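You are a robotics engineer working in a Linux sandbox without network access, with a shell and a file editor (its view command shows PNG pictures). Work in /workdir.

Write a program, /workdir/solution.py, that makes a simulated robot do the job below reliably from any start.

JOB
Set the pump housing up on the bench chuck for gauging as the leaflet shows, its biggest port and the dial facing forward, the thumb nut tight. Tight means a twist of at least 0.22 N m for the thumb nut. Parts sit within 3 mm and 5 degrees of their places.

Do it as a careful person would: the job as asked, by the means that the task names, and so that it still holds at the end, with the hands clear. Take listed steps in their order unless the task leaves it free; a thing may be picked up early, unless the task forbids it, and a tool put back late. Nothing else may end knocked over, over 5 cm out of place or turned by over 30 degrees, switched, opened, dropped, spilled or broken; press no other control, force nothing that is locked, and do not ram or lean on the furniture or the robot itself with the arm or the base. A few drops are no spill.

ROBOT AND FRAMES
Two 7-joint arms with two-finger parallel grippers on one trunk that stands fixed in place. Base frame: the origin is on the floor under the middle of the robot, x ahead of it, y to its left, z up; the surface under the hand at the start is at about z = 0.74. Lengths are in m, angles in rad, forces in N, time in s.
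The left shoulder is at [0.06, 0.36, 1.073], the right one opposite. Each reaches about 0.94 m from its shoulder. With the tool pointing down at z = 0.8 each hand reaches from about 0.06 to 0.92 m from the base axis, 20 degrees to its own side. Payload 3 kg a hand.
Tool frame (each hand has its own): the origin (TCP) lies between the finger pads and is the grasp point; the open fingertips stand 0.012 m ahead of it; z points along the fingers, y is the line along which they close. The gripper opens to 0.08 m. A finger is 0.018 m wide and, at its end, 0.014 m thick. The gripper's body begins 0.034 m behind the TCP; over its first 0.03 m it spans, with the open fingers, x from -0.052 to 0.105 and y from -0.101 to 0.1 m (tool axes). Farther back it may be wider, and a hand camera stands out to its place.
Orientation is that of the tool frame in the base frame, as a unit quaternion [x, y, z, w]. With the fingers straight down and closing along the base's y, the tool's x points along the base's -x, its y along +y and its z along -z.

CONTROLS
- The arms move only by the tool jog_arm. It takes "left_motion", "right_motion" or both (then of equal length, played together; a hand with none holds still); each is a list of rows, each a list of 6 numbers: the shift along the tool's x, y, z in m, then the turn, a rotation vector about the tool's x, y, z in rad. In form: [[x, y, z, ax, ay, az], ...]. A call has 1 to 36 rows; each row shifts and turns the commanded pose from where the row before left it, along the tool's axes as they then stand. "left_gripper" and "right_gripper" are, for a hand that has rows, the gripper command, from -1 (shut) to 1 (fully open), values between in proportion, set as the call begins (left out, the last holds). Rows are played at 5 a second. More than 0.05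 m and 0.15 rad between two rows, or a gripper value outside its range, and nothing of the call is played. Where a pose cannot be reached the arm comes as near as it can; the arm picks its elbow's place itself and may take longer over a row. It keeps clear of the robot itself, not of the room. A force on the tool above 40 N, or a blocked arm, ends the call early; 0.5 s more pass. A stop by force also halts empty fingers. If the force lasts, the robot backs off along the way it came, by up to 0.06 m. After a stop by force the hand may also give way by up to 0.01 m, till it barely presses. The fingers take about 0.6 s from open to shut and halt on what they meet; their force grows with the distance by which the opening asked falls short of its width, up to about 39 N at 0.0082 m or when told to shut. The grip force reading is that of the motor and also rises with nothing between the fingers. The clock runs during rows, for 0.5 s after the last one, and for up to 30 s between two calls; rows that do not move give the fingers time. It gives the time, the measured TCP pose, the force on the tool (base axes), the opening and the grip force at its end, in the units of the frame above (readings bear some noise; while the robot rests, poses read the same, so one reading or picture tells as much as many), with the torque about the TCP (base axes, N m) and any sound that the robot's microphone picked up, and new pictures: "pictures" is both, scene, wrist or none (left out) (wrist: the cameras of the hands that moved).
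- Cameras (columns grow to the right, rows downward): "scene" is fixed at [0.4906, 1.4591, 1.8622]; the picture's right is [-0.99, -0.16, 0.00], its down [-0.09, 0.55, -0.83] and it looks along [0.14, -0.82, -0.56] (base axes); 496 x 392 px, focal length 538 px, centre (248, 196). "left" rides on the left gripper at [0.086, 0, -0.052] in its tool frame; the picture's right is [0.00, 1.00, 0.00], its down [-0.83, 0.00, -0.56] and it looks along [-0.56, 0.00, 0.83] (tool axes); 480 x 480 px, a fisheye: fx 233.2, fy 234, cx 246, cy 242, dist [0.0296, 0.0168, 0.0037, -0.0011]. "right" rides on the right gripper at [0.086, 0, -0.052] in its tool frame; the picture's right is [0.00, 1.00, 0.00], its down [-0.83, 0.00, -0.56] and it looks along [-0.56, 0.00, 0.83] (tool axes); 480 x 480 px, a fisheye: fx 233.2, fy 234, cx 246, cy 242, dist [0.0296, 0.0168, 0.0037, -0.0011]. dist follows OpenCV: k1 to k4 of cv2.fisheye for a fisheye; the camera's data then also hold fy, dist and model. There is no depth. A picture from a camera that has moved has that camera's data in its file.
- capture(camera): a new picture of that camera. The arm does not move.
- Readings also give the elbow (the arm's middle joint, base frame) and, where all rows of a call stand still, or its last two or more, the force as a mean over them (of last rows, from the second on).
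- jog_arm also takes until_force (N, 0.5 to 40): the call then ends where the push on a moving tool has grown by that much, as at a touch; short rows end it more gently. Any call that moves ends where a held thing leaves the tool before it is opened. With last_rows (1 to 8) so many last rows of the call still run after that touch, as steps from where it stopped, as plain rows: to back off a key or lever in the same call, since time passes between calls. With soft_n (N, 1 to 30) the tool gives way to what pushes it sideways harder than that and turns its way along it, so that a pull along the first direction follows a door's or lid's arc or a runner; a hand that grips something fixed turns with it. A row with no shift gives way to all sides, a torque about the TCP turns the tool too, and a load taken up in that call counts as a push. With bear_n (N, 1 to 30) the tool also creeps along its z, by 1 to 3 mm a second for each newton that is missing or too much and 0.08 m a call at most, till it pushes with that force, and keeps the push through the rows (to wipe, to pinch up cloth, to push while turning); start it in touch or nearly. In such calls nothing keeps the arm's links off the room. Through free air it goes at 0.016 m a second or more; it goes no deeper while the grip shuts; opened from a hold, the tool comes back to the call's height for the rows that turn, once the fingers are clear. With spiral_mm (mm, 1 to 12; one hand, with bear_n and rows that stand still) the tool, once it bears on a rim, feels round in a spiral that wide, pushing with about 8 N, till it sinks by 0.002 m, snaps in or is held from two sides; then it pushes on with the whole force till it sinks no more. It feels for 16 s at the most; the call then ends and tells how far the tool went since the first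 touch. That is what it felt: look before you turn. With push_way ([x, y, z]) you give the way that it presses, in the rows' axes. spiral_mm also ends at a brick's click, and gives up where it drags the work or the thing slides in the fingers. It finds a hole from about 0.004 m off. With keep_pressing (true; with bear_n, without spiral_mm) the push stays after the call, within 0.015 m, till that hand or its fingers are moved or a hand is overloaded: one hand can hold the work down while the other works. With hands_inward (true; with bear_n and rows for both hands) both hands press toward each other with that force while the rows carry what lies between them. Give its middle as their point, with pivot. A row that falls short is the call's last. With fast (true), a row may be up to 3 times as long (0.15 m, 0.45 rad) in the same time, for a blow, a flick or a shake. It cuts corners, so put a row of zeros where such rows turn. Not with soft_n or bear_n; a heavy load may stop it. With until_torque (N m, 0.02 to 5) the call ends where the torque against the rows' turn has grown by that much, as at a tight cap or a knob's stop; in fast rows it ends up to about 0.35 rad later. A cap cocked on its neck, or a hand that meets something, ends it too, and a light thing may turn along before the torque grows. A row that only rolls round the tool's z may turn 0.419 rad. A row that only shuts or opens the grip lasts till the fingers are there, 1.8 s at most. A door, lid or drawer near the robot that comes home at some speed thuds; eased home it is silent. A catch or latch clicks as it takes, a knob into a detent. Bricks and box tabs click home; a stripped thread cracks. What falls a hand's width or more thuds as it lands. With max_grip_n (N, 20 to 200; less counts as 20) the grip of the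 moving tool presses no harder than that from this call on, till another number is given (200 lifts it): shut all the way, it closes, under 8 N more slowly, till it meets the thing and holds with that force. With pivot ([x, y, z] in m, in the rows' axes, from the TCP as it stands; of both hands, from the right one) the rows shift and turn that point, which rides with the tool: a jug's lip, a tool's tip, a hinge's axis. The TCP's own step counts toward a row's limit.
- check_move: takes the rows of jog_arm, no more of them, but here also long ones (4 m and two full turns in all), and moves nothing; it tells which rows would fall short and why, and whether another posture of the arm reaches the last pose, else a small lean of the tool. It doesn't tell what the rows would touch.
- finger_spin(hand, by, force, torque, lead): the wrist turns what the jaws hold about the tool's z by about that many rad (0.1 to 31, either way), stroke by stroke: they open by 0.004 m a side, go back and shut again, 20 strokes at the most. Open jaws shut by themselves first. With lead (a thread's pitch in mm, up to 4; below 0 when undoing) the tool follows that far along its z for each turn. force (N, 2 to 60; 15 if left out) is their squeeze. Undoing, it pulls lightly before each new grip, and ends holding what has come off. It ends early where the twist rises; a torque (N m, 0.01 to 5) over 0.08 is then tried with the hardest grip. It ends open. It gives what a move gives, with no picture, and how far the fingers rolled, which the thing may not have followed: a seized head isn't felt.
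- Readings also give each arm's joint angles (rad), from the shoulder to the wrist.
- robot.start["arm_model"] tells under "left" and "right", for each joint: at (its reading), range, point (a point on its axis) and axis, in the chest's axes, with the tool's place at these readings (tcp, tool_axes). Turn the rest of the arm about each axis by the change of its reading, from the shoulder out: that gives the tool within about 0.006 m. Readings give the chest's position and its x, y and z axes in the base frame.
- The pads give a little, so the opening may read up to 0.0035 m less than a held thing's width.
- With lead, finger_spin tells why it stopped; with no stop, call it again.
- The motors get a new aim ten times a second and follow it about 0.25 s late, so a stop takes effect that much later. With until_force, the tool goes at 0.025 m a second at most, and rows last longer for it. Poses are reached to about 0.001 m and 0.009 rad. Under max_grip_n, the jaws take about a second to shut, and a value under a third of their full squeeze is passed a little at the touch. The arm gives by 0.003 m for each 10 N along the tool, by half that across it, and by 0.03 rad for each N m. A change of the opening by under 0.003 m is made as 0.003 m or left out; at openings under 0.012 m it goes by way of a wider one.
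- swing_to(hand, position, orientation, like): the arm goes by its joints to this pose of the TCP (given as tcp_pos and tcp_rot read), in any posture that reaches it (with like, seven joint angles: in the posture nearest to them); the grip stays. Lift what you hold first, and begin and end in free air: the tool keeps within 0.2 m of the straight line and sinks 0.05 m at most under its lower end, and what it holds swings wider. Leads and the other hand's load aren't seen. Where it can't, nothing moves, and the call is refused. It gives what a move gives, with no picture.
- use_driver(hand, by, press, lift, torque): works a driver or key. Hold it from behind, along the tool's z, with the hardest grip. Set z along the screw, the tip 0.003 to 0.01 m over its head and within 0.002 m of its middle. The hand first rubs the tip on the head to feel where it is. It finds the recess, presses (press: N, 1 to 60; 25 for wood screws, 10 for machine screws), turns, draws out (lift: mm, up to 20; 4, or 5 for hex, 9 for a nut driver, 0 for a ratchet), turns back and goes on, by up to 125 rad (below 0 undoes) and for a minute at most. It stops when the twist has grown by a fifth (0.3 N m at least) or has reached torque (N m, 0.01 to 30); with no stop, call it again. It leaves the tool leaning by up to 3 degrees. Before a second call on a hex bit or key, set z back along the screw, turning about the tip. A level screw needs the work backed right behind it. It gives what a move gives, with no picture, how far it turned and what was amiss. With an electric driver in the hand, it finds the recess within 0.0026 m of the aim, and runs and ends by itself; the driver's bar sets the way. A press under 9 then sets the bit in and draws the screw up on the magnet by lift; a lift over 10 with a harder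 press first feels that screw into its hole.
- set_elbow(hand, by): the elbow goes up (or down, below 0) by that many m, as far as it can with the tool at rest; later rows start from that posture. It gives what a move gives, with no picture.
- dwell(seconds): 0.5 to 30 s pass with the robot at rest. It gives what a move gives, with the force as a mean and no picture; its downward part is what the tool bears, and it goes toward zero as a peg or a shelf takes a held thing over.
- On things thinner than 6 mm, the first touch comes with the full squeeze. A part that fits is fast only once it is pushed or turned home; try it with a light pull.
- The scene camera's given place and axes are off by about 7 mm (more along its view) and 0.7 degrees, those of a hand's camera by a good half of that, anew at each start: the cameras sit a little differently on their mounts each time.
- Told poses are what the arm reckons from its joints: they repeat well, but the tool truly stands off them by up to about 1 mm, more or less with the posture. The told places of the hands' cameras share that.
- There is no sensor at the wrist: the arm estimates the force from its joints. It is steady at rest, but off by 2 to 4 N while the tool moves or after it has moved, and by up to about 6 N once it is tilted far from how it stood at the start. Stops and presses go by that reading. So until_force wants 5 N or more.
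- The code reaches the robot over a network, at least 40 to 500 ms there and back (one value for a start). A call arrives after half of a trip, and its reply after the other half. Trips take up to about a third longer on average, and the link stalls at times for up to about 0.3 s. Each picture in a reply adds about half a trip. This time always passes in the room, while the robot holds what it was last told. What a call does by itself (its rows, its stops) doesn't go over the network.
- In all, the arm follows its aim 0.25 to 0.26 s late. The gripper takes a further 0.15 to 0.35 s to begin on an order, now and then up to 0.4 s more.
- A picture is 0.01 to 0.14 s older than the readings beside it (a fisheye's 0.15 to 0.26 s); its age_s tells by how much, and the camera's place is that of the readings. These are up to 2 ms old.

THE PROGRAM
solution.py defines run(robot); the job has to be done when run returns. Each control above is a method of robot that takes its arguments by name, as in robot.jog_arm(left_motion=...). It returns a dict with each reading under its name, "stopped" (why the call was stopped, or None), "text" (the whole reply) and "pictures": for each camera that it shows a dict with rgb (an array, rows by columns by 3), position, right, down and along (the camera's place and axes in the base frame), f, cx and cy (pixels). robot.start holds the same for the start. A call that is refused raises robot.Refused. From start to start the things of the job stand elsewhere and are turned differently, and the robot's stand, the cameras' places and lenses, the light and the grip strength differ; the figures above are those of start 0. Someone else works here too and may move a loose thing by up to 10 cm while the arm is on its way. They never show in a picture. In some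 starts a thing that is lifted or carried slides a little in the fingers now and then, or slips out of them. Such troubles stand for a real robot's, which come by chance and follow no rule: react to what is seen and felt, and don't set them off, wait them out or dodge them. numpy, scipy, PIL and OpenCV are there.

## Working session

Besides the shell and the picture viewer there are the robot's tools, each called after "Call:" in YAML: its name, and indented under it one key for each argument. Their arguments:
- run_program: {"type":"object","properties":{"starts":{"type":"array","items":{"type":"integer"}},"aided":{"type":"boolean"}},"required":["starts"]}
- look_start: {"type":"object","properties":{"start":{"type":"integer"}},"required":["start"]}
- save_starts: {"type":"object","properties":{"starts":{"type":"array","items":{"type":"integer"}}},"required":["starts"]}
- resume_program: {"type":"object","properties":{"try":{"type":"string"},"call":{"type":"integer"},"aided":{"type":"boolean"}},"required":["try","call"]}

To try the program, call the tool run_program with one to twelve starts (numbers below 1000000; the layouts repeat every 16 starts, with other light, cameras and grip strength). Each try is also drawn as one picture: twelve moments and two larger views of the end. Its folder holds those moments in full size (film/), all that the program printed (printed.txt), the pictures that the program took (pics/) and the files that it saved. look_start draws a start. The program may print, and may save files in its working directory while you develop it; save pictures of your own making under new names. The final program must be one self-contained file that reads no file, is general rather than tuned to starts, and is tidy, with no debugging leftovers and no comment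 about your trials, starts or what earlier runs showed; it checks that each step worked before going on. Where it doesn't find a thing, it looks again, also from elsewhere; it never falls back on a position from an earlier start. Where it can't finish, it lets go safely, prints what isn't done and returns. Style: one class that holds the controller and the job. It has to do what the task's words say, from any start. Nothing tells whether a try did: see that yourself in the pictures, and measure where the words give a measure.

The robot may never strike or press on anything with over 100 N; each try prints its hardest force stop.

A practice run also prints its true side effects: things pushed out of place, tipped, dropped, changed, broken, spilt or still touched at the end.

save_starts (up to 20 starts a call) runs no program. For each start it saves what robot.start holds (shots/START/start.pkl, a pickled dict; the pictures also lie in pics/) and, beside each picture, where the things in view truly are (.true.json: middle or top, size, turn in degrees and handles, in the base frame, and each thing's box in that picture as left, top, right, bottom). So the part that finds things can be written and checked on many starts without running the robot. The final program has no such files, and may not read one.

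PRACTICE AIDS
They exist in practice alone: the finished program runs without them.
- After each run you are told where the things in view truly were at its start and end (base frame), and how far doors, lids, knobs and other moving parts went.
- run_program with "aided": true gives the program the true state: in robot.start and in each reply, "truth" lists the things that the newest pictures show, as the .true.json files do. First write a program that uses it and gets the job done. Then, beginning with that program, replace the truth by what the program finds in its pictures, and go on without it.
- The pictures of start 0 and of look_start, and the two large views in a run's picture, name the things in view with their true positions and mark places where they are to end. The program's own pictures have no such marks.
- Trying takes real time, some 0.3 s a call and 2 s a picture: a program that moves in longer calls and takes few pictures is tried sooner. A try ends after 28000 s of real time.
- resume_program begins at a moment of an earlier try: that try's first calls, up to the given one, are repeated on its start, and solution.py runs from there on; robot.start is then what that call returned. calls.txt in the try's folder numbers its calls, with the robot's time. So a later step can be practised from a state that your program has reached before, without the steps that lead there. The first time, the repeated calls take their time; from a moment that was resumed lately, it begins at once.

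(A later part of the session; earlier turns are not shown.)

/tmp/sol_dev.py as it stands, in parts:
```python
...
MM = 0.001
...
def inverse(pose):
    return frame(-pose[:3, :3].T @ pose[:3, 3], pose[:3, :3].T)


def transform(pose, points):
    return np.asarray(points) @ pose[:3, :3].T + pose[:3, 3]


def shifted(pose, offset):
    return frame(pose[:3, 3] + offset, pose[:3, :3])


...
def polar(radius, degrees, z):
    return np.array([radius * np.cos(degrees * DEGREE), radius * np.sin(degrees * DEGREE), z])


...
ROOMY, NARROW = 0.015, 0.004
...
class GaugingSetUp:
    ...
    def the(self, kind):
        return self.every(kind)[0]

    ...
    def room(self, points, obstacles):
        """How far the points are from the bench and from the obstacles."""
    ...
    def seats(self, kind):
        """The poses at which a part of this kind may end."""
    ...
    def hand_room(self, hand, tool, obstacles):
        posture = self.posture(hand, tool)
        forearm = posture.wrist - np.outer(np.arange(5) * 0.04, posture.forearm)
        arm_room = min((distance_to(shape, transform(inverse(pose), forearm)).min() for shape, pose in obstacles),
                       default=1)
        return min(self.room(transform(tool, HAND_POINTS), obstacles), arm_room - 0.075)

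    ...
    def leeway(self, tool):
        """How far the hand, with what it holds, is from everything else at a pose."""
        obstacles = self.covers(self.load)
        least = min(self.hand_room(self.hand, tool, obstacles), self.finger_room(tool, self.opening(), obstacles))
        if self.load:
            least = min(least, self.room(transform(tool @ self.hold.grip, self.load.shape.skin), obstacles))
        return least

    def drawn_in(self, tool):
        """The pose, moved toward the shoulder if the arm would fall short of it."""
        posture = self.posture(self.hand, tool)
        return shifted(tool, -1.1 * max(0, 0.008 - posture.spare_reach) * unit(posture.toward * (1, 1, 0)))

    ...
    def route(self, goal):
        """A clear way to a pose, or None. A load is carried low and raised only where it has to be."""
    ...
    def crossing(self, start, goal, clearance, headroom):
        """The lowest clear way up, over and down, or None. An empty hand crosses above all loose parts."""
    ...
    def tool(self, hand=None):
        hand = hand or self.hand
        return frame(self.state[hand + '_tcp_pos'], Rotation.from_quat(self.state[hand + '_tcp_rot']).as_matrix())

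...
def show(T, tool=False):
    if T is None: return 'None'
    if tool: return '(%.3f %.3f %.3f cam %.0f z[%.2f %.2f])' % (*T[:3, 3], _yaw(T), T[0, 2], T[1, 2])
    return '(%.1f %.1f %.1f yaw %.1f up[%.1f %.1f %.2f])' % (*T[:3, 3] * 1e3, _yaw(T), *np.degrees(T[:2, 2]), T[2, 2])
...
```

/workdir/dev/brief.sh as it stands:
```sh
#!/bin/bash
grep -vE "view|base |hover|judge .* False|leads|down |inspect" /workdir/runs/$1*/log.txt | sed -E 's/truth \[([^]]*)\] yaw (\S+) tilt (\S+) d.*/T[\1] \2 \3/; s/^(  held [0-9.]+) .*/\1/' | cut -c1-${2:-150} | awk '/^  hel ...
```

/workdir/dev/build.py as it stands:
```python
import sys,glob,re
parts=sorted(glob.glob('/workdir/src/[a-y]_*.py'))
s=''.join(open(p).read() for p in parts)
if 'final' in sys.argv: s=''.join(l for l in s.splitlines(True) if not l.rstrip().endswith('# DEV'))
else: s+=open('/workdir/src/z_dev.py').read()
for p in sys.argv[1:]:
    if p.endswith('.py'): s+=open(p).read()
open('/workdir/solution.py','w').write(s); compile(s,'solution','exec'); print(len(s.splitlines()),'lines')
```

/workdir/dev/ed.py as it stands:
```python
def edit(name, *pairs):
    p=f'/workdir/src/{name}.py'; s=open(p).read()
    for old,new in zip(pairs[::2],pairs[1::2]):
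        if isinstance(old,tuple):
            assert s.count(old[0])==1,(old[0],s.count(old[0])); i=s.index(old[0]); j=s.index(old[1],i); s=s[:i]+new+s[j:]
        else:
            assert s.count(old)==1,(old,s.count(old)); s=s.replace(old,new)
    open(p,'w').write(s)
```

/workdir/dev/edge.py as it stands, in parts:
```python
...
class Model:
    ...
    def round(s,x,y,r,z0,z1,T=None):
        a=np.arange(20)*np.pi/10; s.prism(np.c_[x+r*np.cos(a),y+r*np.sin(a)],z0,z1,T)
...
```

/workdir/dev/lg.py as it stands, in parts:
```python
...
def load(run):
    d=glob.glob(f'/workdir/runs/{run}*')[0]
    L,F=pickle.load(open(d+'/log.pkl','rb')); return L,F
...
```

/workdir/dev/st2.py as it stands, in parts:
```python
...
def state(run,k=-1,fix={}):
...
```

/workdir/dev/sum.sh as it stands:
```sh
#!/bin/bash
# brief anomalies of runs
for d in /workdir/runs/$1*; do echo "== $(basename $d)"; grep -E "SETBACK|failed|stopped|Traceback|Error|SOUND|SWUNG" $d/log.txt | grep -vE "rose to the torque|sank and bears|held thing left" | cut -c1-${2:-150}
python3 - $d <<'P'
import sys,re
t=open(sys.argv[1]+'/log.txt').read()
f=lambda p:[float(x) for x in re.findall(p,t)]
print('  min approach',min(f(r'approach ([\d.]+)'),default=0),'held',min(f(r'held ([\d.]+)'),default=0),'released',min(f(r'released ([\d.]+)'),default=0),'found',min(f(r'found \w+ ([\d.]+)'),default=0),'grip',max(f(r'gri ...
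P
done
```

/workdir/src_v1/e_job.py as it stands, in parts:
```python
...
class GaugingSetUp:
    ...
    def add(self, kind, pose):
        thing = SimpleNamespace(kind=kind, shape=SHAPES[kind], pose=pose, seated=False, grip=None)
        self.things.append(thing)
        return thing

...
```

```bash
cd /workdir/dev; ./sum.sh 042 170; cat /tmp/mc.txt | cut -c1-220
```

```text
== 042_start224
SETBACK the top jaw slipped out of the fingers t 112.8
SETBACK something has been moved t 178.4
SETBACK the pump housing slipped out of the fingers t 263.1
  min approach 0.0 held 0.47 released 0.57 found 0.62 grip 31.3 base [('chuck', 0.43)] spins 3 insp ['housing 0.74', 'disc 0.71', 'arm 0.63', 'nut 0.59', 'dial 0.67']
== 042_start225
SETBACK something has been moved t 147.2
  min approach 0.0 held 0.6 released 0.63 found 0.63 grip 44.3 base [] spins 3 insp ['housing 0.75', 'disc 0.73', 'arm 0.65', 'nut 0.71', 'dial 0.74']
== 042_start226
SETBACK the pump housing slipped out of the fingers t 240.5
SETBACK the thumb nut slipped out of the fingers t 422.0
  min approach 0.49 held 0.43 released 0.07 found 0.69 grip 21.3 base [] spins 3 insp ['housing 0.78', 'disc 0.71', 'arm 0.7', 'nut 0.65', 'dial 0.75']
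== 042_start227
SETBACK something has been moved t 283.9
  min approach 0.0 held 0.54 released 0.62 found 0.67 grip 37.1 base [] spins 3 insp ['housing 0.81', 'disc 0.78', 'arm 0.74', 'nut 0.51', 'dial 0.75']
== 042_start228
  min approach 0.63 held 0.55 released 0.65 found 0.67 grip 27.6 base [] spins 3 insp ['housing 0.83', 'disc 0.77', 'arm 0.75', 'nut 0.39', 'dial 0.75']
== 042_start229
   SOUND heard thud
SETBACK the top jaw slipped out of the fingers t 199.3
SETBACK the pump housing slipped out of the fingers t 286.6
SETBACK the thumb nut slipped out of the fingers t 470.2
  min approach 0.59 held 0.5 released 0.59 found 0.65 grip 35.9 base [('chuck', 0.05), ('chuck', 0.08)] spins 3 insp ['housing 0.81', 'disc 0.74', 'arm 0.71', 'nut 0.71', 'dial 0.74']
== 042_start230
SETBACK the fingers cannot get at the top jaw t 173.6
SETBACK something has been moved t 195.9
  min approach 0.0 held 0.59 released 0.67 found 0.5 grip 27.0 base [] spins 3 insp ['housing 0.75', 'disc 0.73', 'arm 0.64', 'nut 0.52', 'dial 0.74']
== 042_start231
SETBACK the pump housing slipped out of the fingers t 240.2
  min approach 0.6 held 0.48 released 0.66 found 0.68 grip 28.2 base [('chuck', 0.21), ('chuck', 0.21)] spins 4 insp ['housing 0.8', 'disc 0.78', 'arm 0.72', 'nut 0.64', 'dial 0.76']
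== 042_start232
SETBACK the top jaw slipped out of the fingers t 117.9
SETBACK the fingers cannot get at the top jaw t 216.4
SETBACK the fingers did not close on the top jaw t 269.9
  min approach 0.62 held 0.56 released 0.07 found 0.58 grip 45.4 base [] spins 3 insp ['housing 0.77', 'disc 0.76', 'arm 0.67', 'nut 0.64', 'dial 0.73']
== 042_start233
  min approach 0.66 held 0.55 released 0.6 found 0.68 grip 31.2 base [('chuck', 0.22), ('chuck', 0.22)] spins 3 insp ['housing 0.81', 'disc 0.76', 'arm 0.75', 'nut 0.57', 'dial 0.75']
== 042_start234
SETBACK the gauge arm slipped out of the fingers t 369.1
   travel failed False (0.759 0.018 1.078 cam -2 z[0.16 0.26]) (0.823 -0.168 0.887 cam 12 z[0.10 0.29]) [-0.202, 0.995, 0.609, 1.236, -0.288, 0.876, -3.07]
   travel failed False (0.759 0.018 1.078 cam -2 z[0.16 0.26]) (0.823 -0.168 0.887 cam 12 z[0.10 0.29]) [-0.202, 0.995, 0.609, 1.236, -0.288, 0.876, -3.07]
   travel failed False (0.759 0.018 1.078 cam -2 z[0.16 0.26]) (0.823 -0.168 0.887 cam 12 z[0.10 0.29]) [-0.202, 0.995, 0.609, 1.236, -0.288, 0.876, -3.07]
   travel failed False (0.759 0.018 1.078 cam -2 z[0.16 0.26]) (0.823 -0.168 0.887 cam 12 z[0.10 0.29]) [-0.202, 0.995, 0.609, 1.236, -0.288, 0.876, -3.07]
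   travel failed False (0.823 -0.163 0.888 cam -32 z[0.27 0.15]) (0.823 -0.168 0.887 cam 12 z[0.10 0.29]) [-0.202, 0.995, 0.609, 1.236, -0.288, 0.876, -3.07]
   travel failed False (0.823 -0.162 0.888 cam -62 z[0.31 -0.01]) (0.823 -0.168 0.887 cam 12 z[0.10 0.29]) [-0.202, 0.995, 0.609, 1.236, -0.288, 0.876, -3.07]
   travel failed False (0.824 -0.164 0.888 cam -2 z[0.16 0.26]) (0.823 -0.168 0.887 cam 12 z[0.10 0.29]) [-0.202, 0.995, 0.609, 1.236, -0.288, 0.876, -3.07]
   travel failed False (0.823 -0.163 0.888 cam -32 z[0.27 0.15]) (0.823 -0.168 0.887 cam 12 z[0.10 0.29]) [-0.202, 0.995, 0.609, 1.236, -0.288, 0.876, -3.07]
   travel failed False (0.759 0.018 1.078 cam 178 z[0.16 0.26]) (0.823 -0.167 0.887 cam -169 z[0.11 0.29]) [0.065, 0.899, 0.202, 1.244, 0.147, 0.852, -0.126]
   travel failed False (0.759 0.018 1.078 cam 178 z[0.16 0.26]) (0.823 -0.167 0.887 cam -169 z[0.11 0.29]) [0.065, 0.899, 0.202, 1.244, 0.147, 0.852, -0.126]
   travel failed False (0.759 0.018 1.078 cam 178 z[0.16 0.26]) (0.823 -0.167 0.887 cam -169 z[0.11 0.29]) [0.065, 0.899, 0.202, 1.244, 0.147, 0.852, -0.126]
   travel failed False (0.759 0.018 1.078 cam 178 z[0.16 0.26]) (0.823 -0.167 0.887 cam -169 z[0.11 0.29]) [0.065, 0.899, 0.202, 1.244, 0.147, 0.852, -0.126]
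   travel failed False (0.823 -0.163 0.888 cam 147 z[0.27 0.14]) (0.823 -0.167 0.887 cam -169 z[0.11 0.29]) [0.065, 0.899, 0.202, 1.244, 0.147, 0.852, -0.126]
   travel failed False (0.824 -0.164 0.888 cam 177 z[0.16 0.26]) (0.823 -0.167 0.887 cam -169 z[0.11 0.29]) [0.065, 0.899, 0.202, 1.244, 0.147, 0.852, -0.126]
   travel failed False (0.825 -0.165 0.888 cam -153 z[0.01 0.31]) (0.823 -0.167 0.887 cam -169 z[0.11 0.29]) [0.065, 0.899, 0.202, 1.244, 0.147, 0.852, -0.126]
   travel failed False (0.823 -0.163 0.888 cam 147 z[0.27 0.14]) (0.823 -0.167 0.887 cam -169 z[0.11 0.29]) [0.065, 0.899, 0.202, 1.244, 0.147, 0.852, -0.126]
  min approach 0.5 held 0.55 released 0.49 found 0.65 grip 26.5 base [('arm', 0.11), ('arm', 0.11)] spins 3 insp ['housing 0.8', 'disc 0.73', 'arm 0.76', 'nut 0.66', 'dial 0.74']
== 042_start235
SETBACK something has been moved t 104.2
SETBACK the top jaw slipped out of the fingers t 134.7
   SOUND heard thud
SETBACK the top jaw slipped out of the fingers t 221.0
SETBACK the fingers cannot get at the top jaw t 343.2
SETBACK the top jaw slipped out of the fingers t 392.0
  min approach 0.0 held 0.56 released 0.63 found 0.59 grip 30.2 base [('chuck', 0.21), ('chuck', 0.21)] spins 3 insp ['housing 0.73', 'disc 0.66', 'arm 0.61', 'nut 0.68', 'dial 0.67']
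== jaw
0 13 [1. 0. 0.] (637 13 758 yaw 0) rest (827 -243 740 yaw -4) [(17, 'disc'), (25, 'chuck')] x x r4.9 [1.0.0.] r1.8 [0.0.1.]t r1.1 OK 8s
7 7 [ 0.3  0.  -1. ] (677 300 761 yaw -22) rest (839 -254 740 yaw -34) [(10, 'housing'), (29, 'jaw')] x x l0.9 ASIDE-housing(680 460 740 yaw 0) l5.5 [1.0.0.] l3.6 OK 7s
8 1 [ 0.3  0.  -1. ] (620 238 761 yaw -1) rest (817 -323 740 yaw 5) [(38, 'jaw'), (45, 'housing')] x r6.9 [0.30.-1.] l4.9 [1.0.0.] l2.9 [0.0.1.]t l0.4 OK 11s
40 cases 0 bad [] 167s
== disc
1 5 [1. 0. 0.] (695 -153 776 yaw 0) rest (857 -300 740 yaw 7) [(9, 'chuck'), (46, 'nut')] x x x x 66s
40 cases 1 bad [1] 404s
== arm
8 8 [1. 0. 0.] (929 -149 755 yaw 0) rest (810 -248 740 yaw 35) [(82, 'chuck'), (114, 'rest')] x x x x 5s
19 0 [0. 1. 0.] (910 -185 753 yaw 57) rest (803 -271 740 yaw 9) [(72, 'chuck'), (80, 'rest')] x x x x 2s
29 12 [0. 1. 0.] (885 -127 753 yaw -177) rest (846 -292 740 yaw 17) [(6, 'chuck'), (73, 'jaw')] x x x x 3s
33 12 [0. 0. 1.] (877 -118 740 yaw -76) rest (846 -292 740 yaw 17) [(17, 'chuck'), (32, 'rest')] x x x x 3s
40 cases 4 bad [8, 19, 29, 33] 334s
== housing
26 14 [-1.   0.2  0. ] (828 317 800 yaw 16) rest (831 -306 740 yaw 22) [(74, 'leaflet'), (110, 'chuck')] x x x l8.2 [-0.8-0.60.1] l1.3 [0.0.1.] l0.5 OK 1s
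40 cases 0 bad [] 113s
```

```bash
cd /workdir/dev; export OMP_NUM_THREADS=1; ./brief.sh 042_start234 190 | grep -v "travel failed" | tail -42; cat ../src/z_dev.py | head -40
```

```text
  found arm 0.87 (713.3 -315.5 739.9 yaw 78.7 up[-0.1 0.0 1.00]) 
PLAN arm right True 0.65 pick (0.720 -0.282 0.757 cam -101 z[0.04 0.17]) place (0.760 -0.043 0.983 cam -90 z[-0.00 0.18]) t 380.8
  ... a0.87 a0.87
 gripped 25.8 25.9 [-0.05 0.01 -0.84 | 0.0 0.1 -0.1]
  ... 0.67 0.7 0.71
  press {} [-0.10 0.98 -1.94 | -0.1 -0.1 -0.1] [-1.9, 2.3, 9.1]
  released 0.78 0.0 (759.8 -76.0 964.9 yaw 90.1 up[-0.6 2.7 1.00])
  judge arm True [-0.38 1.15 -0.36 | -2.7 -0.6 -0.0] 
PLAN nut right True 0.41 pick (0.652 -0.252 0.761 cam -180 z[0.00 0.00]) place (0.760 -0.077 1.000 cam -180 z[-0.00 0.00]) t 425.4
  ... a0.65 a0.64
 gripped 33.3 25.7 [0.22 -0.28 -0.66 | 0.3 0.1 -0.2]
  ... 0.62 0.55 0.57
  press {} [-0.36 -0.78 7.48 | 0.0 -0.1 -0.1] [-1.3, -2.7, 9.4]
  spin 19.024 [0.7602, -0.0764, 1.0047] 527.6
  spin 15.708 [0.76, -0.0769, 1.0029] 592.7
   stopped: the twist at the wrist rose to the torque asked for
  spin 3.211 [0.7603, -0.0763, 1.003] 628.7
  released 0.66 0.0 (760.1 -78.2 979.6 yaw 105.1 up[-0.4 1.1 1.00])
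  judge nut True [-0.16 -1.01 0.30 | -1.2 -0.4 0.0] 
PLAN dial right True 1.94 pick (0.823 -0.167 0.832 cam 11 z[0.11 0.29]) place (0.759 0.018 1.021 cam -3 z[0.17 0.26]) t 630.6
  ... a0.8
 gripped 56.4 25.8 [-0.07 0.14 -0.04 | 0.1 0.4 0.4]
  ... 0.76
  released 0.79 0.0 (824.1 -164.8 824.7 yaw 13.7 up[-0.1 -0.0 1.00])
  released 0.79 0.74 (824.0 -164.7 824.5 yaw 13.6 up[-0.1 -0.0 1.00])
  released 0.79 0.79 (824.0 -164.8 824.5 yaw 13.7 up[-0.2 -0.0 1.00])
PLAN dial right True 2.02 pick (0.823 -0.167 0.832 cam -169 z[0.11 0.29]) place (0.759 0.018 1.021 cam 177 z[0.17 0.26]) t 686.2
  ... a0.8
 gripped 56.4 26.0 [0.13 -0.13 -0.02 | -0.1 0.3 -0.1]
  ... 0.78
  released 0.8 0.0 (824.4 -164.7 824.2 yaw 13.5 up[-0.0 -0.0 1.00])
  released 0.79 0.73 (824.4 -164.6 824.1 yaw 13.6 up[-0.0 0.0 1.00])
  released 0.79 0.79 (824.3 -164.7 824.3 yaw 13.6 up[-0.1 -0.0 1.00])
PLAN dial right True 2.72 pick (0.825 -0.166 0.827 cam 104 z[-0.12 0.49]) place (0.760 0.018 1.016 cam 90 z[-0.00 0.50]) t 730.3
  ... a0.5
 gripped 22.8 25.8 [-0.46 0.30 0.24 | -0.4 -0.0 0.2]
  ... 0.58
   slid 0.52 -> 0.59 [-0.89 0.54 0.30 | -0.1 0.8 -0.5]
  ... 0.59 0.55
  press {} [0.04 -0.11 -0.50 | 0.3 -0.1 -0.3] [-0.1, -2.2, 8.8]
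  released 0.49 0.0 (760.6 19.5 1012.5 yaw -0.2 up[0.1 -0.9 1.00])
  judge dial True [0.53 -0.22 -1.28 | 0.9 0.1 -0.3] 


# ================================================================ development aids
import pickle as _pickle, time as _time, traceback as _tb
np.set_printoptions(suppress=True, precision=2, linewidth=250, legacy='1.25')
_LOG = []; _FITS = []; _TRUTH = {}; _T0 = _time.time(); _OUT = []
def log(*a):
    s = ' '.join(str(round(x, 3) if isinstance(x, float) else x) for x in a); _OUT.append(s)
    with open('log.txt', 'a') as f: f.write(s + '\n')
def _yaw(T): return np.degrees(np.arctan2(T[1, 0], T[0, 0]))
def show(T, tool=False):
    if T is None: return 'None'
    if tool: return '(%.3f %.3f %.3f cam %.0f z[%.2f %.2f])' % (*T[:3, 3], _yaw(T), T[0, 2], T[1, 2])
    return '(%.1f %.1f %.1f yaw %.1f up[%.1f %.1f %.2f])' % (*T[:3, 3] * 1e3, _yaw(T), *np.degrees(T[:2, 2]), T[2, 2])
def off(A, B):
    return '[%.2f %.2f %.2f | %.1f %.1f %.1f]' % (*(A[:3, 3] - B[:3, 3]) * 1e3, *np.degrees(turn_vector(A[:3, :3] @ B[:3, :3].T)))
def versus(job, kind, T):
    c = transform(T, SHAPES[kind].centre)
    ts = [t for t in _TRUTH.get('t') or [] if t['name'] == NAMES.get(kind, 'gauge rest')]
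    if not ts: return ''
    t = min(ts, key=lambda t: np.linalg.norm(t['centre'] - c))
    return 'truth %s yaw %s tilt %s d %s' % (t['centre'], t['yaw'], t['tilt'], ((c - t['centre']) * 1e3).round(1))
def note_view(job, hand, view):
    view.number = len(_LOG)
    _LOG.append(dict(hand=hand, tool=view.tool, mount=job.mount[hand], opening=job.opening(), tone=job.bench_tone[hand], t=job.state['t'],
        pic=_TRUTH['pic'], truth=_TRUTH.get('t'), things=[(t.kind, t.pose.copy()) for t in job.things if t.found], call=_TRUTH.get('n', 0)))
    log('      view', view.number, 'call', _TRUTH.get('n', 0))
def note_fit(view, thing, score):
    _FITS.append((getattr(view, 'number', -1), thing.kind, thing.pose.copy(), score))
class _Spy:
    def __init__(s, r): s._r = r; s.start = r.start; s.Refused = r.Refused
    def __getattr__(s, name):
        f = getattr(s._r, name)
        def g(**k):
            r = f(**k); _TRUTH['n'] = _TRUTH.get('n', 0) + 1
            if r.get('truth'): _TRUTH['t'] = r['truth']
            if name == 'capture': _TRUTH['pic'] = r['pictures'][k['camera']]
            for key in r:
                if 'sound' in key or 'hear' in key: log('   SOUND', key, r[key])
            with open('replies.txt', 'a') as o: o.write('%d %s %s\n%s\n\n' % (_TRUTH['n'], name, {a: (len(b) if 'motion' in a else b) for a, b in k.items()}, r['text']))
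```

```bash
cd /workdir/dev; export OMP_NUM_THREADS=1; grep -n "view\|PLAN dial" ../runs/042_start234/log.txt | grep -A3 "PLAN dial" | head -8
cat > t28.py <<'E'
from t5 import *
run='042_start234'; L,F=load(run)
k=[i for i,e in enumerate(L) if abs(e['tool'][2,3]-0.887)<0.002 and abs(e['tool'][0,3]-0.823)<0.002 and e['opening']<60][0]
job=state(run,k); e=L[k]; d=job.the('dial'); job.hand='right'
job.state=dict(job.state); job.state['right_tcp_pos']=e['tool'][:3,3]; job.state['right_tcp_rot']=Rotation.from_matrix(e['tool'][:3,:3]).as_quat(); job.state['right_width']=0.0564
job.load=d; job.hold=SimpleNamespace(grip=inverse(e['tool'])@d.pose,opening=70)
goal=shifted(job.seats('dial')[0],Z*0.057)@inverse(job.hold.grip)
print(show(goal,True),job.leeway(goal),job.leeway(job.tool()))
for h in np.arange(0,0.3,0.02):
    T=job.drawn_in(shifted(job.tool(),Z*h)); print(round(h,2),[(t.kind,round(job.hand_room('right',T,[(t.shape,t.pose)])*1e3),round(job.room(transform(T@job.hold.grip,d.shape.skin),[(t.shape,t.pose)])*1e3)) for t in job.things if t.kind in('chuck','arm','nut','housing','leaflet')])
t0=time.time(); r=job.route(goal); print(r and len(r),time.time()-t0)
if r: print([(show(p,True),round(job.leeway(p)*1e3)) for p in r])
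E
python3 t28.py
```

```text
217:PLAN dial right True 1.94 pick (0.823 -0.167 0.832 cam 11 z[0.11 0.29]) place (0.759 0.018 1.021 cam -3 z[0.17 0.26]) t 630.6
218:      view 62 call 194
221:      view 63 call 199
231:      view 64 call 203
--
240:PLAN dial right True 2.02 pick (0.823 -0.167 0.832 cam -169 z[0.11 0.29]) place (0.759 0.018 1.021 cam 177 z[0.17 0.26]) t 686.2
241:      view 67 call 212
244:      view 68 call 217
(0.76 0.02 cam -2 z[0.16 0.26]) 0.012299940611349204 0.003801838304111649
0.0 [('chuck', 5, 54), ('leaflet', 150, 61), ('housing', 83, 61), ('arm', 4, 61), ('nut', 7, 61)]
0.02 [('chuck', 5, 57), ('leaflet', 170, 81), ('housing', 103, 81), ('arm', 0, 81), ('nut', 3, 81)]
0.04 [('chuck', 9, 55), ('leaflet', 190, 101), ('housing', 123, 101), ('arm', 3, 101), ('nut', 1, 101)]
0.06 [('chuck', 14, 55), ('leaflet', 210, 121), ('housing', 142, 121), ('arm', 17, 121), ('nut', 2, 121)]
0.08 [('chuck', 25, 55), ('leaflet', 230, 141), ('housing', 162, 141), ('arm', 35, 141), ('nut', 13, 141)]
0.1 [('chuck', 41, 55), ('leaflet', 250, 161), ('housing', 182, 161), ('arm', 60, 161), ('nut', 29, 161)]
0.12 [('chuck', 57, 55), ('leaflet', 270, 181), ('housing', 202, 181), ('arm', 140, 181), ('nut', 111, 181)]
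0.14 [('chuck', 144, 55), ('leaflet', 290, 201), ('housing', 221, 201), ('arm', 159, 201), ('nut', 131, 201)]
0.16 [('chuck', 164, 58), ('leaflet', 310, 221), ('housing', 241, 221), ('arm', 179, 221), ('nut', 151, 221)]
0.18 [('chuck', 184, 78), ('leaflet', 330, 241), ('housing', 261, 241), ('arm', 199, 241), ('nut', 170, 241)]
0.2 [('chuck', 203, 80), ('leaflet', 350, 261), ('housing', 280, 261), ('arm', 218, 261), ('nut', 190, 261)]
0.22 [('chuck', 223, 281), ('leaflet', 370, 281), ('housing', 299, 281), ('arm', 238, 281), ('nut', 210, 281)]
0.24 [('chuck', 243, 301), ('leaflet', 390, 301), ('housing', 318, 301), ('arm', 258, 301), ('nut', 229, 301)]
0.26 [('chuck', 258, 321), ('leaflet', 410, 321), ('housing', 335, 321), ('arm', 273, 321), ('nut', 245, 321)]
0.28 [('chuck', 273, 341), ('leaflet', 430, 341), ('housing', 350, 341), ('arm', 288, 341), ('nut', 260, 341)]
None 0.3717803955078125
```

```bash
cd /workdir/dev; export OMP_NUM_THREADS=1
python3 - <<'E'
from ed import edit
edit('e_job','''                    return low[:count] + onward
        return None
''','''                    return low[:count] + onward
        out, back = self.sidestep(start), self.sidestep(goal)
        onward = self.crossing(out[-1], back[-1], NARROW - self.slack, 0.35)
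        return onward and out + onward + back[::-1]

    def sidestep(self, pose):
        """Poses that lead from this one a little way sideways, to where there is most room overhead."""
        def overhead(way):
            return min(2 * ROOMY, *(self.leeway(shifted(way[-1], Z * up)) for up in np.arange(0, 0.16, 0.02)))

        least = min(ROOMY, self.leeway(pose)) - 0.0005
        ways = [[self.drawn_in(shifted(pose, polar(step, angle, 0) * MM)) for step in range(0, 41, 8)]
                for angle in range(0, 360, 45)]
        return max([[pose]] + [way for way in ways if min(map(self.leeway, way)) > least], key=overhead)
''')
E
python3 t28.py | tail -2; ./brief.sh 042_start232 190 | sed -n 12,60p
```

```text
36 0.896233081817627
[('(0.82 -0.17 cam 12 z[0.10 0.29])', 4), ('(0.82 -0.17 cam 12 z[0.10 0.29])', 4), ('(0.81 -0.18 cam 12 z[0.10 0.29])', 8), ('(0.81 -0.18 cam 12 z[0.10 0.29])', 10), ('(0.80 -0.19 cam 12 z[0.10 0.29])', 12), ('(0.79 -0.20 cam 12 z[0.10 0.29])', 12), ('(0.79 -0.20 cam 12 z[0.10 0.29])', 15), ('(0.79 -0.20 cam 12 z[0.10 0.29])', 17), ('(0.79 -0.20 cam 12 z[0.10 0.29])', 18), ('(0.79 -0.20 cam 12 z[0.10 0.29])', 29), ('(0.79 -0.20 cam 12 z[0.10 0.29])', 64), ('(0.79 -0.20 cam 12 z[0.10 0.29])', 64), ('(0.79 -0.20 cam 12 z[0.10 0.29])', 105), ('(0.79 -0.20 cam 12 z[0.10 0.29])', 179), ('(0.79 -0.20 cam 12 z[0.10 0.29])', 202), ('(0.79 -0.20 cam 12 z[0.10 0.29])', 202), ('(0.79 -0.17 cam 10 z[0.11 0.29])', 83), ('(0.78 -0.15 cam 9 z[0.11 0.29])', 61), ('(0.77 -0.13 cam 7 z[0.12 0.28])', 36), ('(0.76 -0.11 cam 6 z[0.13 0.28])', 14), ('(0.76 -0.09 cam 5 z[0.13 0.28])', 4), ('(0.75 -0.07 cam 3 z[0.14 0.27])', 4), ('(0.74 -0.05 cam 2 z[0.15 0.27])', 19), ('(0.73 -0.02 cam 1 z[0.15 0.27])', 32), ('(0.73 -0.00 cam -1 z[0.16 0.26])', 32), ('(0.72 0.02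 cam -2 z[0.16 0.26])', 32), ('(0.72 0.02 cam -2 z[0.16 0.26])', 32), ('(0.72 0.02 cam -2 z[0.16 0.26])', 25), ('(0.72 0.02 cam -2 z[0.16 0.26])', 25), ('(0.72 0.02 cam -2 z[0.16 0.26])', 25), ('(0.72 0.02 cam -2 z[0.16 0.26])', 25), ('(0.73 0.02 cam -2 z[0.16 0.26])', 17), ('(0.73 0.02 cam -2 z[0.16 0.26])', 12), ('(0.74 0.02 cam -2 z[0.16 0.26])', 12), ('(0.75 0.02 cam -2 z[0.16 0.26])', 12), ('(0.76 0.02 cam -2 z[0.16 0.26])', 12)]
  found jaw 0.85 (561.5 207.7 739.6 yaw 112.6 up[0.1 0.0 1.00]) 
  found jaw 0.84 (669.5 225.3 740.1 yaw 110.8 up[-0.0 0.0 1.00]) 
  found nut 0.86 (685.6 -300.5 738.5 yaw -0.4 up[0.0 0.0 1.00]) 
PLAN jaw left True 0.66 pick (0.668 0.230 0.755 cam 111 z[0.00 -0.00]) place (0.776 0.048 0.827 cam -120 z[-0.00 0.00]) t 68.1
  ... a0.83 a0.76
 gripped 20.8 44.6 [-0.48 0.41 0.34 | 0.2 0.0 0.2]
  ... 0.71
   stopped: stopped in row 10 (left hand): the held thing left the tool; the commanded pose is now the measured 
  LOST jaw fallen True
SETBACK the top jaw slipped out of the fingers t 117.9
  found jaw 0.58 (703.4 140.5 749.3 yaw 150.2 up[-28.5 -49.7 0.00]) 
PLAN jaw left True 0.87 pick (0.551 0.123 0.756 cam 82 z[0.05 0.34]) place (0.726 0.020 0.830 cam -0 z[0.34 -0.00]) t 148.2
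  ... a0.77 a0.82
 gripped 20.8 45.2 [-0.53 0.33 0.27 | -0.0 -0.2 -0.4]
  ... 0.66 0.74 0.69
  press {} [-0.00 -0.35 -0.18 | -0.1 0.0 -0.2] [-4.0, 1.9, 7.5]
  released 0.82 0.0 (722.1 19.9 811.9 yaw -1.0 up[1.4 0.2 1.00])
  judge jaw True [-0.72 -0.11 -0.71 | -0.3 1.3 -0.7] 
PLAN jaw left True 1.0 pick (0.560 0.211 0.757 cam 113 z[-0.07 0.16]) place (0.777 0.048 0.830 cam -120 z[-0.09 -0.15]) t 183.2
  ... a0.83 a0.84
 gripped 20.6 45.2 [-0.36 -0.08 0.05 | -0.1 -0.2 -0.2]
  ... 0.71 0.65 0.66
  press {} [0.42 -0.08 0.35 | 0.2 -0.4 -0.1] [-6.4, 2.8, 8.4]
  released 0.75 0.0 (779.3 52.5 812.3 yaw -120.5 up[-0.5 -0.2 1.00])
  judge jaw True [0.82 0.65 -0.30 | 0.2 -0.6 -0.3] 
  LOST jaw fallen False
SETBACK the fingers cannot get at the top jaw t 216.4
  found jaw 0.62 (703.4 140.7 750.3 yaw 150.7 up[-28.1 -49.9 -0.00]) 
PLAN jaw left False 3.18 pick (0.692 0.138 0.754 cam 151 z[0.00 0.00]) place (0.725 0.224 0.753 cam 120 z[-0.00 0.00]) t 250.5
  ... a0.62 a0.62
SETBACK the fingers did not close on the top jaw t 269.9
PLAN jaw left False 3.53 pick (0.696 0.142 0.759 cam -120 z[-0.28 -0.50]) place (0.634 0.209 0.758 cam 60 z[0.29 0.50]) t 269.9
  ... a0.68 a0.64
 gripped 49.1 44.7 [0.59 0.19 0.14 | 0.0 0.2 0.0]
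  ... 0.59
   slid 0.49 -> 0.71 [-5.34 0.51 -0.10 | -0.3 -17.3 0.3]
  ... 0.71 0.66
  released 0.56 0.0 (627.8 215.8 749.5 yaw -31.3 up[29.7 49.0 -0.00])
  released 0.64 0.6 (627.8 215.9 749.4 yaw -31.3 up[29.7 49.0 -0.00])
  released 0.64 0.6 (627.7 215.8 749.7 yaw -31.4 up[29.8 48.9 -0.00])
PLAN jaw left False 2.96 pick (0.640 0.222 0.760 cam 59 z[-0.18 -0.29]) place (0.640 0.210 0.758 cam 90 z[0.00 0.74]) t 318.0
  ... a0.7 a0.68
 gripped 49.3 45.1 [0.28 0.32 0.32 | 0.1 0.0 -0.2]
  ... 0.61 0.63 0.65
  released 0.07 0.0 (632.0 225.8 739.0 yaw 9.7 up[-0.0 -0.0 1.00])
  released 0.15 0.12 (632.9 223.0 738.8 yaw 1.1 up[1.3 4.9 1.00])
  released 0.12 0.12 (633.2 224.2 739.4 yaw 1.2 up[0.0 0.0 1.00])
  LOST jaw fallen True
  found jaw 0.82 (633.6 210.8 739.8 yaw 0.9 up[-0.0 0.0 1.00]) 
```

```bash
cd /workdir/dev; export OMP_NUM_THREADS=1
python3 - <<'E'
from ed import edit
edit('e_job',('        for clearance, headroom in ((ROOMY, 0.05)','    def sidestep'),'''        for headroom, count in product((0.05, 0.35), range(len(low), -1, -1)):
            onward = self.crossing([start, *low][count], goal, ROOMY, headroom)
            if onward:
                return low[:count] + onward
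        out, back = self.sidestep(start), self.sidestep(goal)
        for clearance in (ROOMY, NARROW - self.slack):
            onward = self.crossing(out[-1], back[-1], clearance, 0.35)
            if onward:
                return out + onward + back[::-1]
        return self.crossing(start, goal, NARROW - self.slack, 0.35)

''')
E
python3 t28.py | tail -2; grep -n "did not close" -B12 ../runs/042_start232/log.txt | head -30; grep -n "stopped" ../runs/042_start232/replies.txt | cut -c1-200 | head -20
```

```text
38 0.7376096248626709
[('(0.82 -0.17 cam 12 z[0.10 0.29])', 4), ('(0.82 -0.17 cam 12 z[0.10 0.29])', 4), ('(0.81 -0.18 cam 12 z[0.10 0.29])', 8), ('(0.81 -0.18 cam 12 z[0.10 0.29])', 10), ('(0.80 -0.19 cam 12 z[0.10 0.29])', 12), ('(0.79 -0.20 cam 12 z[0.10 0.29])', 12), ('(0.79 -0.20 cam 12 z[0.10 0.29])', 15), ('(0.79 -0.20 cam 12 z[0.10 0.29])', 17), ('(0.79 -0.20 cam 12 z[0.10 0.29])', 18), ('(0.79 -0.20 cam 12 z[0.10 0.29])', 28), ('(0.79 -0.20 cam 12 z[0.10 0.29])', 64), ('(0.79 -0.20 cam 12 z[0.10 0.29])', 64), ('(0.79 -0.20 cam 12 z[0.10 0.29])', 105), ('(0.79 -0.20 cam 12 z[0.10 0.29])', 177), ('(0.79 -0.20 cam 12 z[0.10 0.29])', 199), ('(0.79 -0.20 cam 12 z[0.10 0.29])', 222), ('(0.79 -0.20 cam 12 z[0.10 0.29])', 222), ('(0.79 -0.17 cam 10 z[0.11 0.29])', 221), ('(0.78 -0.15 cam 9 z[0.11 0.29])', 66), ('(0.77 -0.13 cam 7 z[0.12 0.28])', 48), ('(0.76 -0.11 cam 6 z[0.13 0.28])', 24), ('(0.76 -0.09 cam 5 z[0.13 0.28])', 24), ('(0.75 -0.07 cam 3 z[0.14 0.27])', 24), ('(0.74 -0.05 cam 2 z[0.15 0.27])', 24), ('(0.73 -0.02 cam 1 z[0.15 0.27])', 51), ('(0.73 -0.00 cam -1 z[0.16 0.26])', 52), ('(0.72 0.02 cam -2 z[0.16 0.26])', 52), ('(0.72 0.02 cam -2 z[0.16 0.26])', 52), ('(0.72 0.02 cam -2 z[0.16 0.26])', 39), ('(0.72 0.02 cam -2 z[0.16 0.26])', 26), ('(0.72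 0.02 cam -2 z[0.16 0.26])', 25), ('(0.72 0.02 cam -2 z[0.16 0.26])', 25), ('(0.72 0.02 cam -2 z[0.16 0.26])', 25), ('(0.73 0.02 cam -2 z[0.16 0.26])', 17), ('(0.73 0.02 cam -2 z[0.16 0.26])', 12), ('(0.74 0.02 cam -2 z[0.16 0.26])', 12), ('(0.75 0.02 cam -2 z[0.16 0.26])', 12), ('(0.76 0.02 cam -2 z[0.16 0.26])', 12)]
106-   leads jaw 0.60/0.61 0.51/0.56
107-      view 33 call 91
108-   leads jaw 0.60/0.61 0.60/0.61 0.53/0.54
109-      view 34 call 93
110-   leads jaw 0.62/0.64 0.24/0.29 0.55/0.55
111-  found jaw 0.62 (703.4 140.7 750.3 yaw 150.7 up[-28.1 -49.9 -0.00]) 
112-  judge jaw False [-74.79 152.93 -62.17 | 64.5 -64.1 24.2] 
113-PLAN jaw left False 3.18 pick (0.692 0.138 0.754 cam 151 z[0.00 0.00]) place (0.725 0.224 0.753 cam 120 z[-0.00 0.00]) t 250.5
114-      view 35 call 96
115- approach 0.62 (702.9 140.5 750.4 yaw 150.0 up[-28.6 -49.6 0.00]) 
116-      view 36 call 98
117- approach 0.62 (703.0 140.3 750.4 yaw 150.3 up[-28.4 -49.8 0.00]) 
118:SETBACK the fingers did not close on the top jaw t 269.9
583:stopped in row 10 (left hand): the held thing left the tool; the commanded pose is now the measured one
945:stopped in row 2 (left hand): the force on the tool changed by as much as was asked; the commanded pose now lies on the row's line, as far along as the tool got
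1528:stopped in row 3 (left hand): the force on the tool changed by as much as was asked; the commanded pose now lies on the row's line, as far along as the tool got
1814:stopped in row 3 (left hand): the force on the tool changed by as much as was asked; the commanded pose now lies on the row's line, as far along as the tool got
2177:stopped in row 2 (left hand): the force on the tool changed by as much as was asked; the commanded pose now lies on the row's line, as far along as the tool got
2614:stopped in row 2 (left hand): the force on the tool changed by as much as was asked; the commanded pose now lies on the row's line, as far along as the tool got
2951:stopped in row 2 (left hand): the force on the tool changed by as much as was asked; the commanded pose now lies on the row's line, as far along as the tool got
3308:stopped in row 6 (right hand): the force on the tool changed by as much as was asked; the commanded pose now lies on the row's line, as far along as the tool got
3977:stopped in row 2 (right hand): the force on the tool changed by as much as was asked; the commanded pose now lies on the row's line, as far along as the tool got
4077:stopped: the twist at the wrist rose to the torque asked for
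4339:stopped in row 4 (right hand): the force on the tool changed by as much as was asked; the commanded pose now lies on the row's line, as far along as the tool got
```

```bash
cd /workdir/dev; export OMP_NUM_THREADS=1; python3 build.py final; awk 'length>120{print FILENAME": "FNR": "length}' ../solution.py; grep -nE "DEV|log\(|note_fit|note_view|open\(|pickle|truth" ../solution.py
python3 - <<'E'
import ast,re,collections
s=open('/workdir/solution.py').read(); t=ast.parse(s)
names=collections.Counter(re.findall(r'[A-Za-z_]\w*',s))
defs=set()
for n in ast.walk(t):
    if isinstance(n,(ast.FunctionDef,ast.ClassDef)): defs.add(n.name)
    if isinstance(n,(ast.Import,ast.ImportFrom)): defs|={(a.asname or a.name) for a in n.names}
for n in t.body:
    if isinstance(n,ast.Assign): defs|={x.id for tg in n.targets for x in ast.walk(tg) if isinstance(x,ast.Name)}
print('unused',[d for d in defs if names[d]<2])
for f in ast.walk(t):
    if isinstance(f,ast.FunctionDef):
        st={x.id for x in ast.walk(f) if isinstance(x,ast.Name) and isinstance(x.ctx,ast.Store)}|{a.arg for a in f.args.args}
        ld={x.id for x in ast.walk(f) if isinstance(x,ast.Name) and isinstance(x.ctx,ast.Load)}
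        if st-ld-{'_','self'}: print(f.name,st-ld)
E
sed -n 1,60p ../solution.py; (time python3 t3.py 0 16 p > /tmp/o2) 2>&1 | grep real; diff /tmp/o1 /tmp/o2 | head -30 | cut -c1-200
```

```text
1782 lines
373:    logs = np.log(cv2.GaussianBlur(image, (0, 0), 0.7) + 4)
unused ['__init__']
"""Sets a pump housing up on a bench chuck for gauging.

The parts are found by fitting edge models to the pictures of the hand cameras. Each part is
picked up, lined up with its seat in one picture that shows both, pressed home and checked.
"""
from functools import lru_cache
from itertools import compress, product, takewhile
from types import SimpleNamespace

import cv2
import numpy as np
from numpy.lib.stride_tricks import sliding_window_view
from scipy.optimize import least_squares
from scipy.spatial import ConvexHull
from scipy.spatial.transform import Rotation

MM = 0.001
DEGREE = np.pi / 180
X, Y, Z = np.eye(3)


# ---------------------------------------------------------------- frames

def unit(vector):
    vector = np.asarray(vector, float)
    return vector / (np.linalg.norm(vector, axis=-1, keepdims=True) + 1e-12)


def frame(position=(0, 0, 0), rotation=None):
    pose = np.eye(4)
    pose[:3, 3] = position
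    if rotation is not None:
        pose[:3, :3] = rotation
    return pose


def turn(vector):
    return cv2.Rodrigues(np.array(vector, float))[0]


def turn_vector(rotation):
    return Rotation.from_matrix(rotation[:3, :3]).as_rotvec()


def twist(step):
    return frame(step[:3], turn(step[3:]))


def inverse(pose):
    return frame(-pose[:3, :3].T @ pose[:3, 3], pose[:3, :3].T)


def transform(pose, points):
    return np.asarray(points) @ pose[:3, :3].T + pose[:3, 3]


def shifted(pose, offset):
    return frame(pose[:3, 3] + offset, pose[:3, :3])


real	2m20.870s
1,16c1,16
< 0 | jaw l 0.5 | jaw l 1.1 | jaw l 1.8 | hou l 1.0 | dis r 0.6 | arm r 1.2 | nut r 0.4 | dia r 0.9 6s
< 1 | jaw l 0.5 | jaw l 1.0 | jaw l 2.2 INDIRECT | hou l 1.1 | dis r 0.6 | arm r 1.3 | nut r 0.9 | dia r 0.9 8s
< 2 | jaw l 0.5 | jaw l 0.9 | jaw l 1.5 | hou l 1.1 | dis r 0.6 | arm r 0.7 | nut r 0.4 | dia r 0.7 6s
< 3 | jaw l 0.5 | jaw l 0.6 | jaw l 0.9 | hou l 0.5 | dis r 0.6 | arm r 2.1 | nut r 0.9 | dia r 1.1 6s
< 4 | jaw l 0.5 | jaw l 0.7 | jaw l 1.4 | hou l 0.6 | dis r 0.6 | arm r 0.7 | nut r 0.4 | dia r 0.7 5s
< 5 | jaw l 0.6 | jaw l 0.8 | jaw l 0.9 | hou l 0.5 | dis r 0.6 | arm r 2.3 | nut r 0.5 | dia r 0.5 6s
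< 6 | jaw l 0.5 | jaw l 0.9 | jaw l 1.5 | hou l 0.6 | dis r 0.6 | arm r 1.6 | nut r 0.4 | dia r 1.0 6s
< 7 | jaw l 0.6 | jaw l 1.1 | jaw l 2.0 INDIRECT | hou l 0.6 | dis r 0.6 | arm r 2.1 | nut r 1.0 | dia r 0.5 7s
< 8 | jaw l 0.7 | jaw l 0.9 | jaw l 1.7 | hou l 0.6 | dis l 0.6 | arm r 0.9 | nut r 0.4 | dia r 1.0 6s
< 9 | jaw l 0.5 | jaw l 0.7 | jaw l 1.0 | hou l 0.6 | dis r 0.6 | arm r 2.1 | nut r 0.7 | dia r 0.9 6s
< 10 | jaw l 0.5 | jaw l 0.7 | jaw l 0.9 | hou l 0.5 | dis r 0.6 | arm r 0.6 | nut r 0.4 | dia r 2.0 5s
< 11 | jaw l 0.5 | jaw l 0.6 | jaw l 2.4 INDIRECT | hou l 0.6 | dis r 0.6 | arm r 1.2 | nut r 0.5 | dia r 1.6 7s
< 12 | jaw l 0.8 | jaw l 0.9 | jaw l 1.9 INDIRECT | hou l 0.6 | dis r 0.6 | arm r 0.6 | nut r 0.7 | dia r 1.0 6s
< 13 | jaw l 0.6 | jaw l 0.6 | jaw l 1.3 | hou l 0.6 | dis r 0.6 | arm r 2.1 | nut r 0.4 | dia r 0.6 6s
< 14 | jaw l 0.6 | jaw l 1.1 | jaw l 2.2 | hou l 0.6 | dis r 0.6 | arm r 0.6 | nut r 0.4 | dia r 1.1 6s
< 15 | jaw l 1.1 | jaw l 1.6 | jaw l 1.4 INDIRECT | hou l 0.7 | dis r 0.6 | arm r 2.2 | nut r 0.6 | dia r 0.5 7s
---
> 0 chuck 0.8 (754 19 743 yaw -0) leaflet 0.92 (974 210 740 yaw -12) | jaw l 0.5 | jaw l 1.1 | jaw l 1.8 | hou l 1.0 | dis r 0.6 | arm r 1.2 | nut r 0.4 | dia r 0.9 8s
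> 1 chuck 0.86 (759 19 738 yaw 0) leaflet 0.92 (894 69 740 yaw 0) | jaw l 0.5 | jaw l 1.0 | jaw l 2.2 INDIRECT | hou l 1.1 | dis r 0.6 | arm r 1.3 | nut r 0.9 | dia r 0.9 10s
> 2 chuck 0.8 (760 15 742 yaw -0) leaflet 0.92 (943 107 740 yaw 13) | jaw l 0.5 | jaw l 0.9 | jaw l 1.5 | hou l 1.1 | dis r 0.6 | arm r 0.7 | nut r 0.4 | dia r 0.7 8s
> 3 chuck 0.82 (751 10 740 yaw 0) leaflet 0.91 (921 38 740 yaw 8) | jaw l 0.5 | jaw l 0.6 | jaw l 0.9 | hou l 0.5 | dis r 0.6 | arm r 2.1 | nut r 0.9 | dia r 1.1 8s
> 4 chuck 0.8 (762 24 741 yaw -0) leaflet 0.88 (961 229 741 yaw -19) | jaw l 0.5 | jaw l 0.7 | jaw l 1.4 | hou l 0.6 | dis r 0.6 | arm r 0.7 | nut r 0.4 | dia r 0.7 8s
> 5 chuck 0.8 (759 19 742 yaw 0) leaflet 0.87 (979 196 740 yaw 5) | jaw l 0.6 | jaw l 0.8 | jaw l 0.9 | hou l 0.5 | dis r 0.6 | arm r 2.3 | nut r 0.5 | dia r 0.5 8s
> 6 chuck 0.82 (758 17 737 yaw 0) leaflet 0.91 (860 54 740 yaw 1) | jaw l 0.5 | jaw l 0.9 | jaw l 1.5 | hou l 0.6 | dis r 0.6 | arm r 1.6 | nut r 0.4 | dia r 1.0 8s
> 7 chuck 0.83 (753 26 742 yaw 0) leaflet 0.88 (905 37 740 yaw 19) | jaw l 0.6 | jaw l 1.1 | jaw l 2.0 INDIRECT | hou l 0.6 | dis r 0.6 | arm r 2.1 | nut r 1.0 | dia r 0.5 10s
> 8 chuck 0.81 (756 17 739 yaw -0) leaflet 0.92 (992 194 740 yaw -7) | jaw l 0.7 | jaw l 0.9 | jaw l 1.7 | hou l 0.6 | dis l 0.6 | arm r 0.9 | nut r 0.4 | dia r 1.0 9s
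> 9 chuck 0.81 (761 12 737 yaw -0) leaflet 0.89 (975 145 740 yaw -0) | jaw l 0.5 | jaw l 0.7 | jaw l 1.0 | hou l 0.6 | dis r 0.6 | arm r 2.1 | nut r 0.7 | dia r 0.9 8s
> 10 chuck 0.78 (762 22 737 yaw 0) leaflet 0.94 (974 113 741 yaw 4) | jaw l 0.5 | jaw l 0.7 | jaw l 0.9 | hou l 0.5 | dis r 0.6 | arm r 0.6 | nut r 0.4 | dia r 2.0 7s
> 11 chuck 0.81 (764 17 738 yaw -0) leaflet 0.95 (962 156 740 yaw 6) | jaw l 0.5 | jaw l 0.6 | jaw l 2.4 INDIRECT | hou l 0.6 | dis r 0.6 | arm r 1.2 | nut r 0.5 | dia r 1.6 11s
```

```bash
cd /workdir; diff <(sed -E 's/^([0-9]+) [^|]*\|/\1 |/; s/ [0-9]+s$//' /tmp/o1) <(sed -E 's/^([0-9]+) [^|]*\|/\1 |/; s/ [0-9]+s$//' /tmp/o2) && echo same; cp solution.py dev/solution_v8.py; rm -rf src_v8; cp -r src src_v8; md5sum solution.py
```

```text
same
840974687766a04e733186e022cd7b5e  solution.py
```

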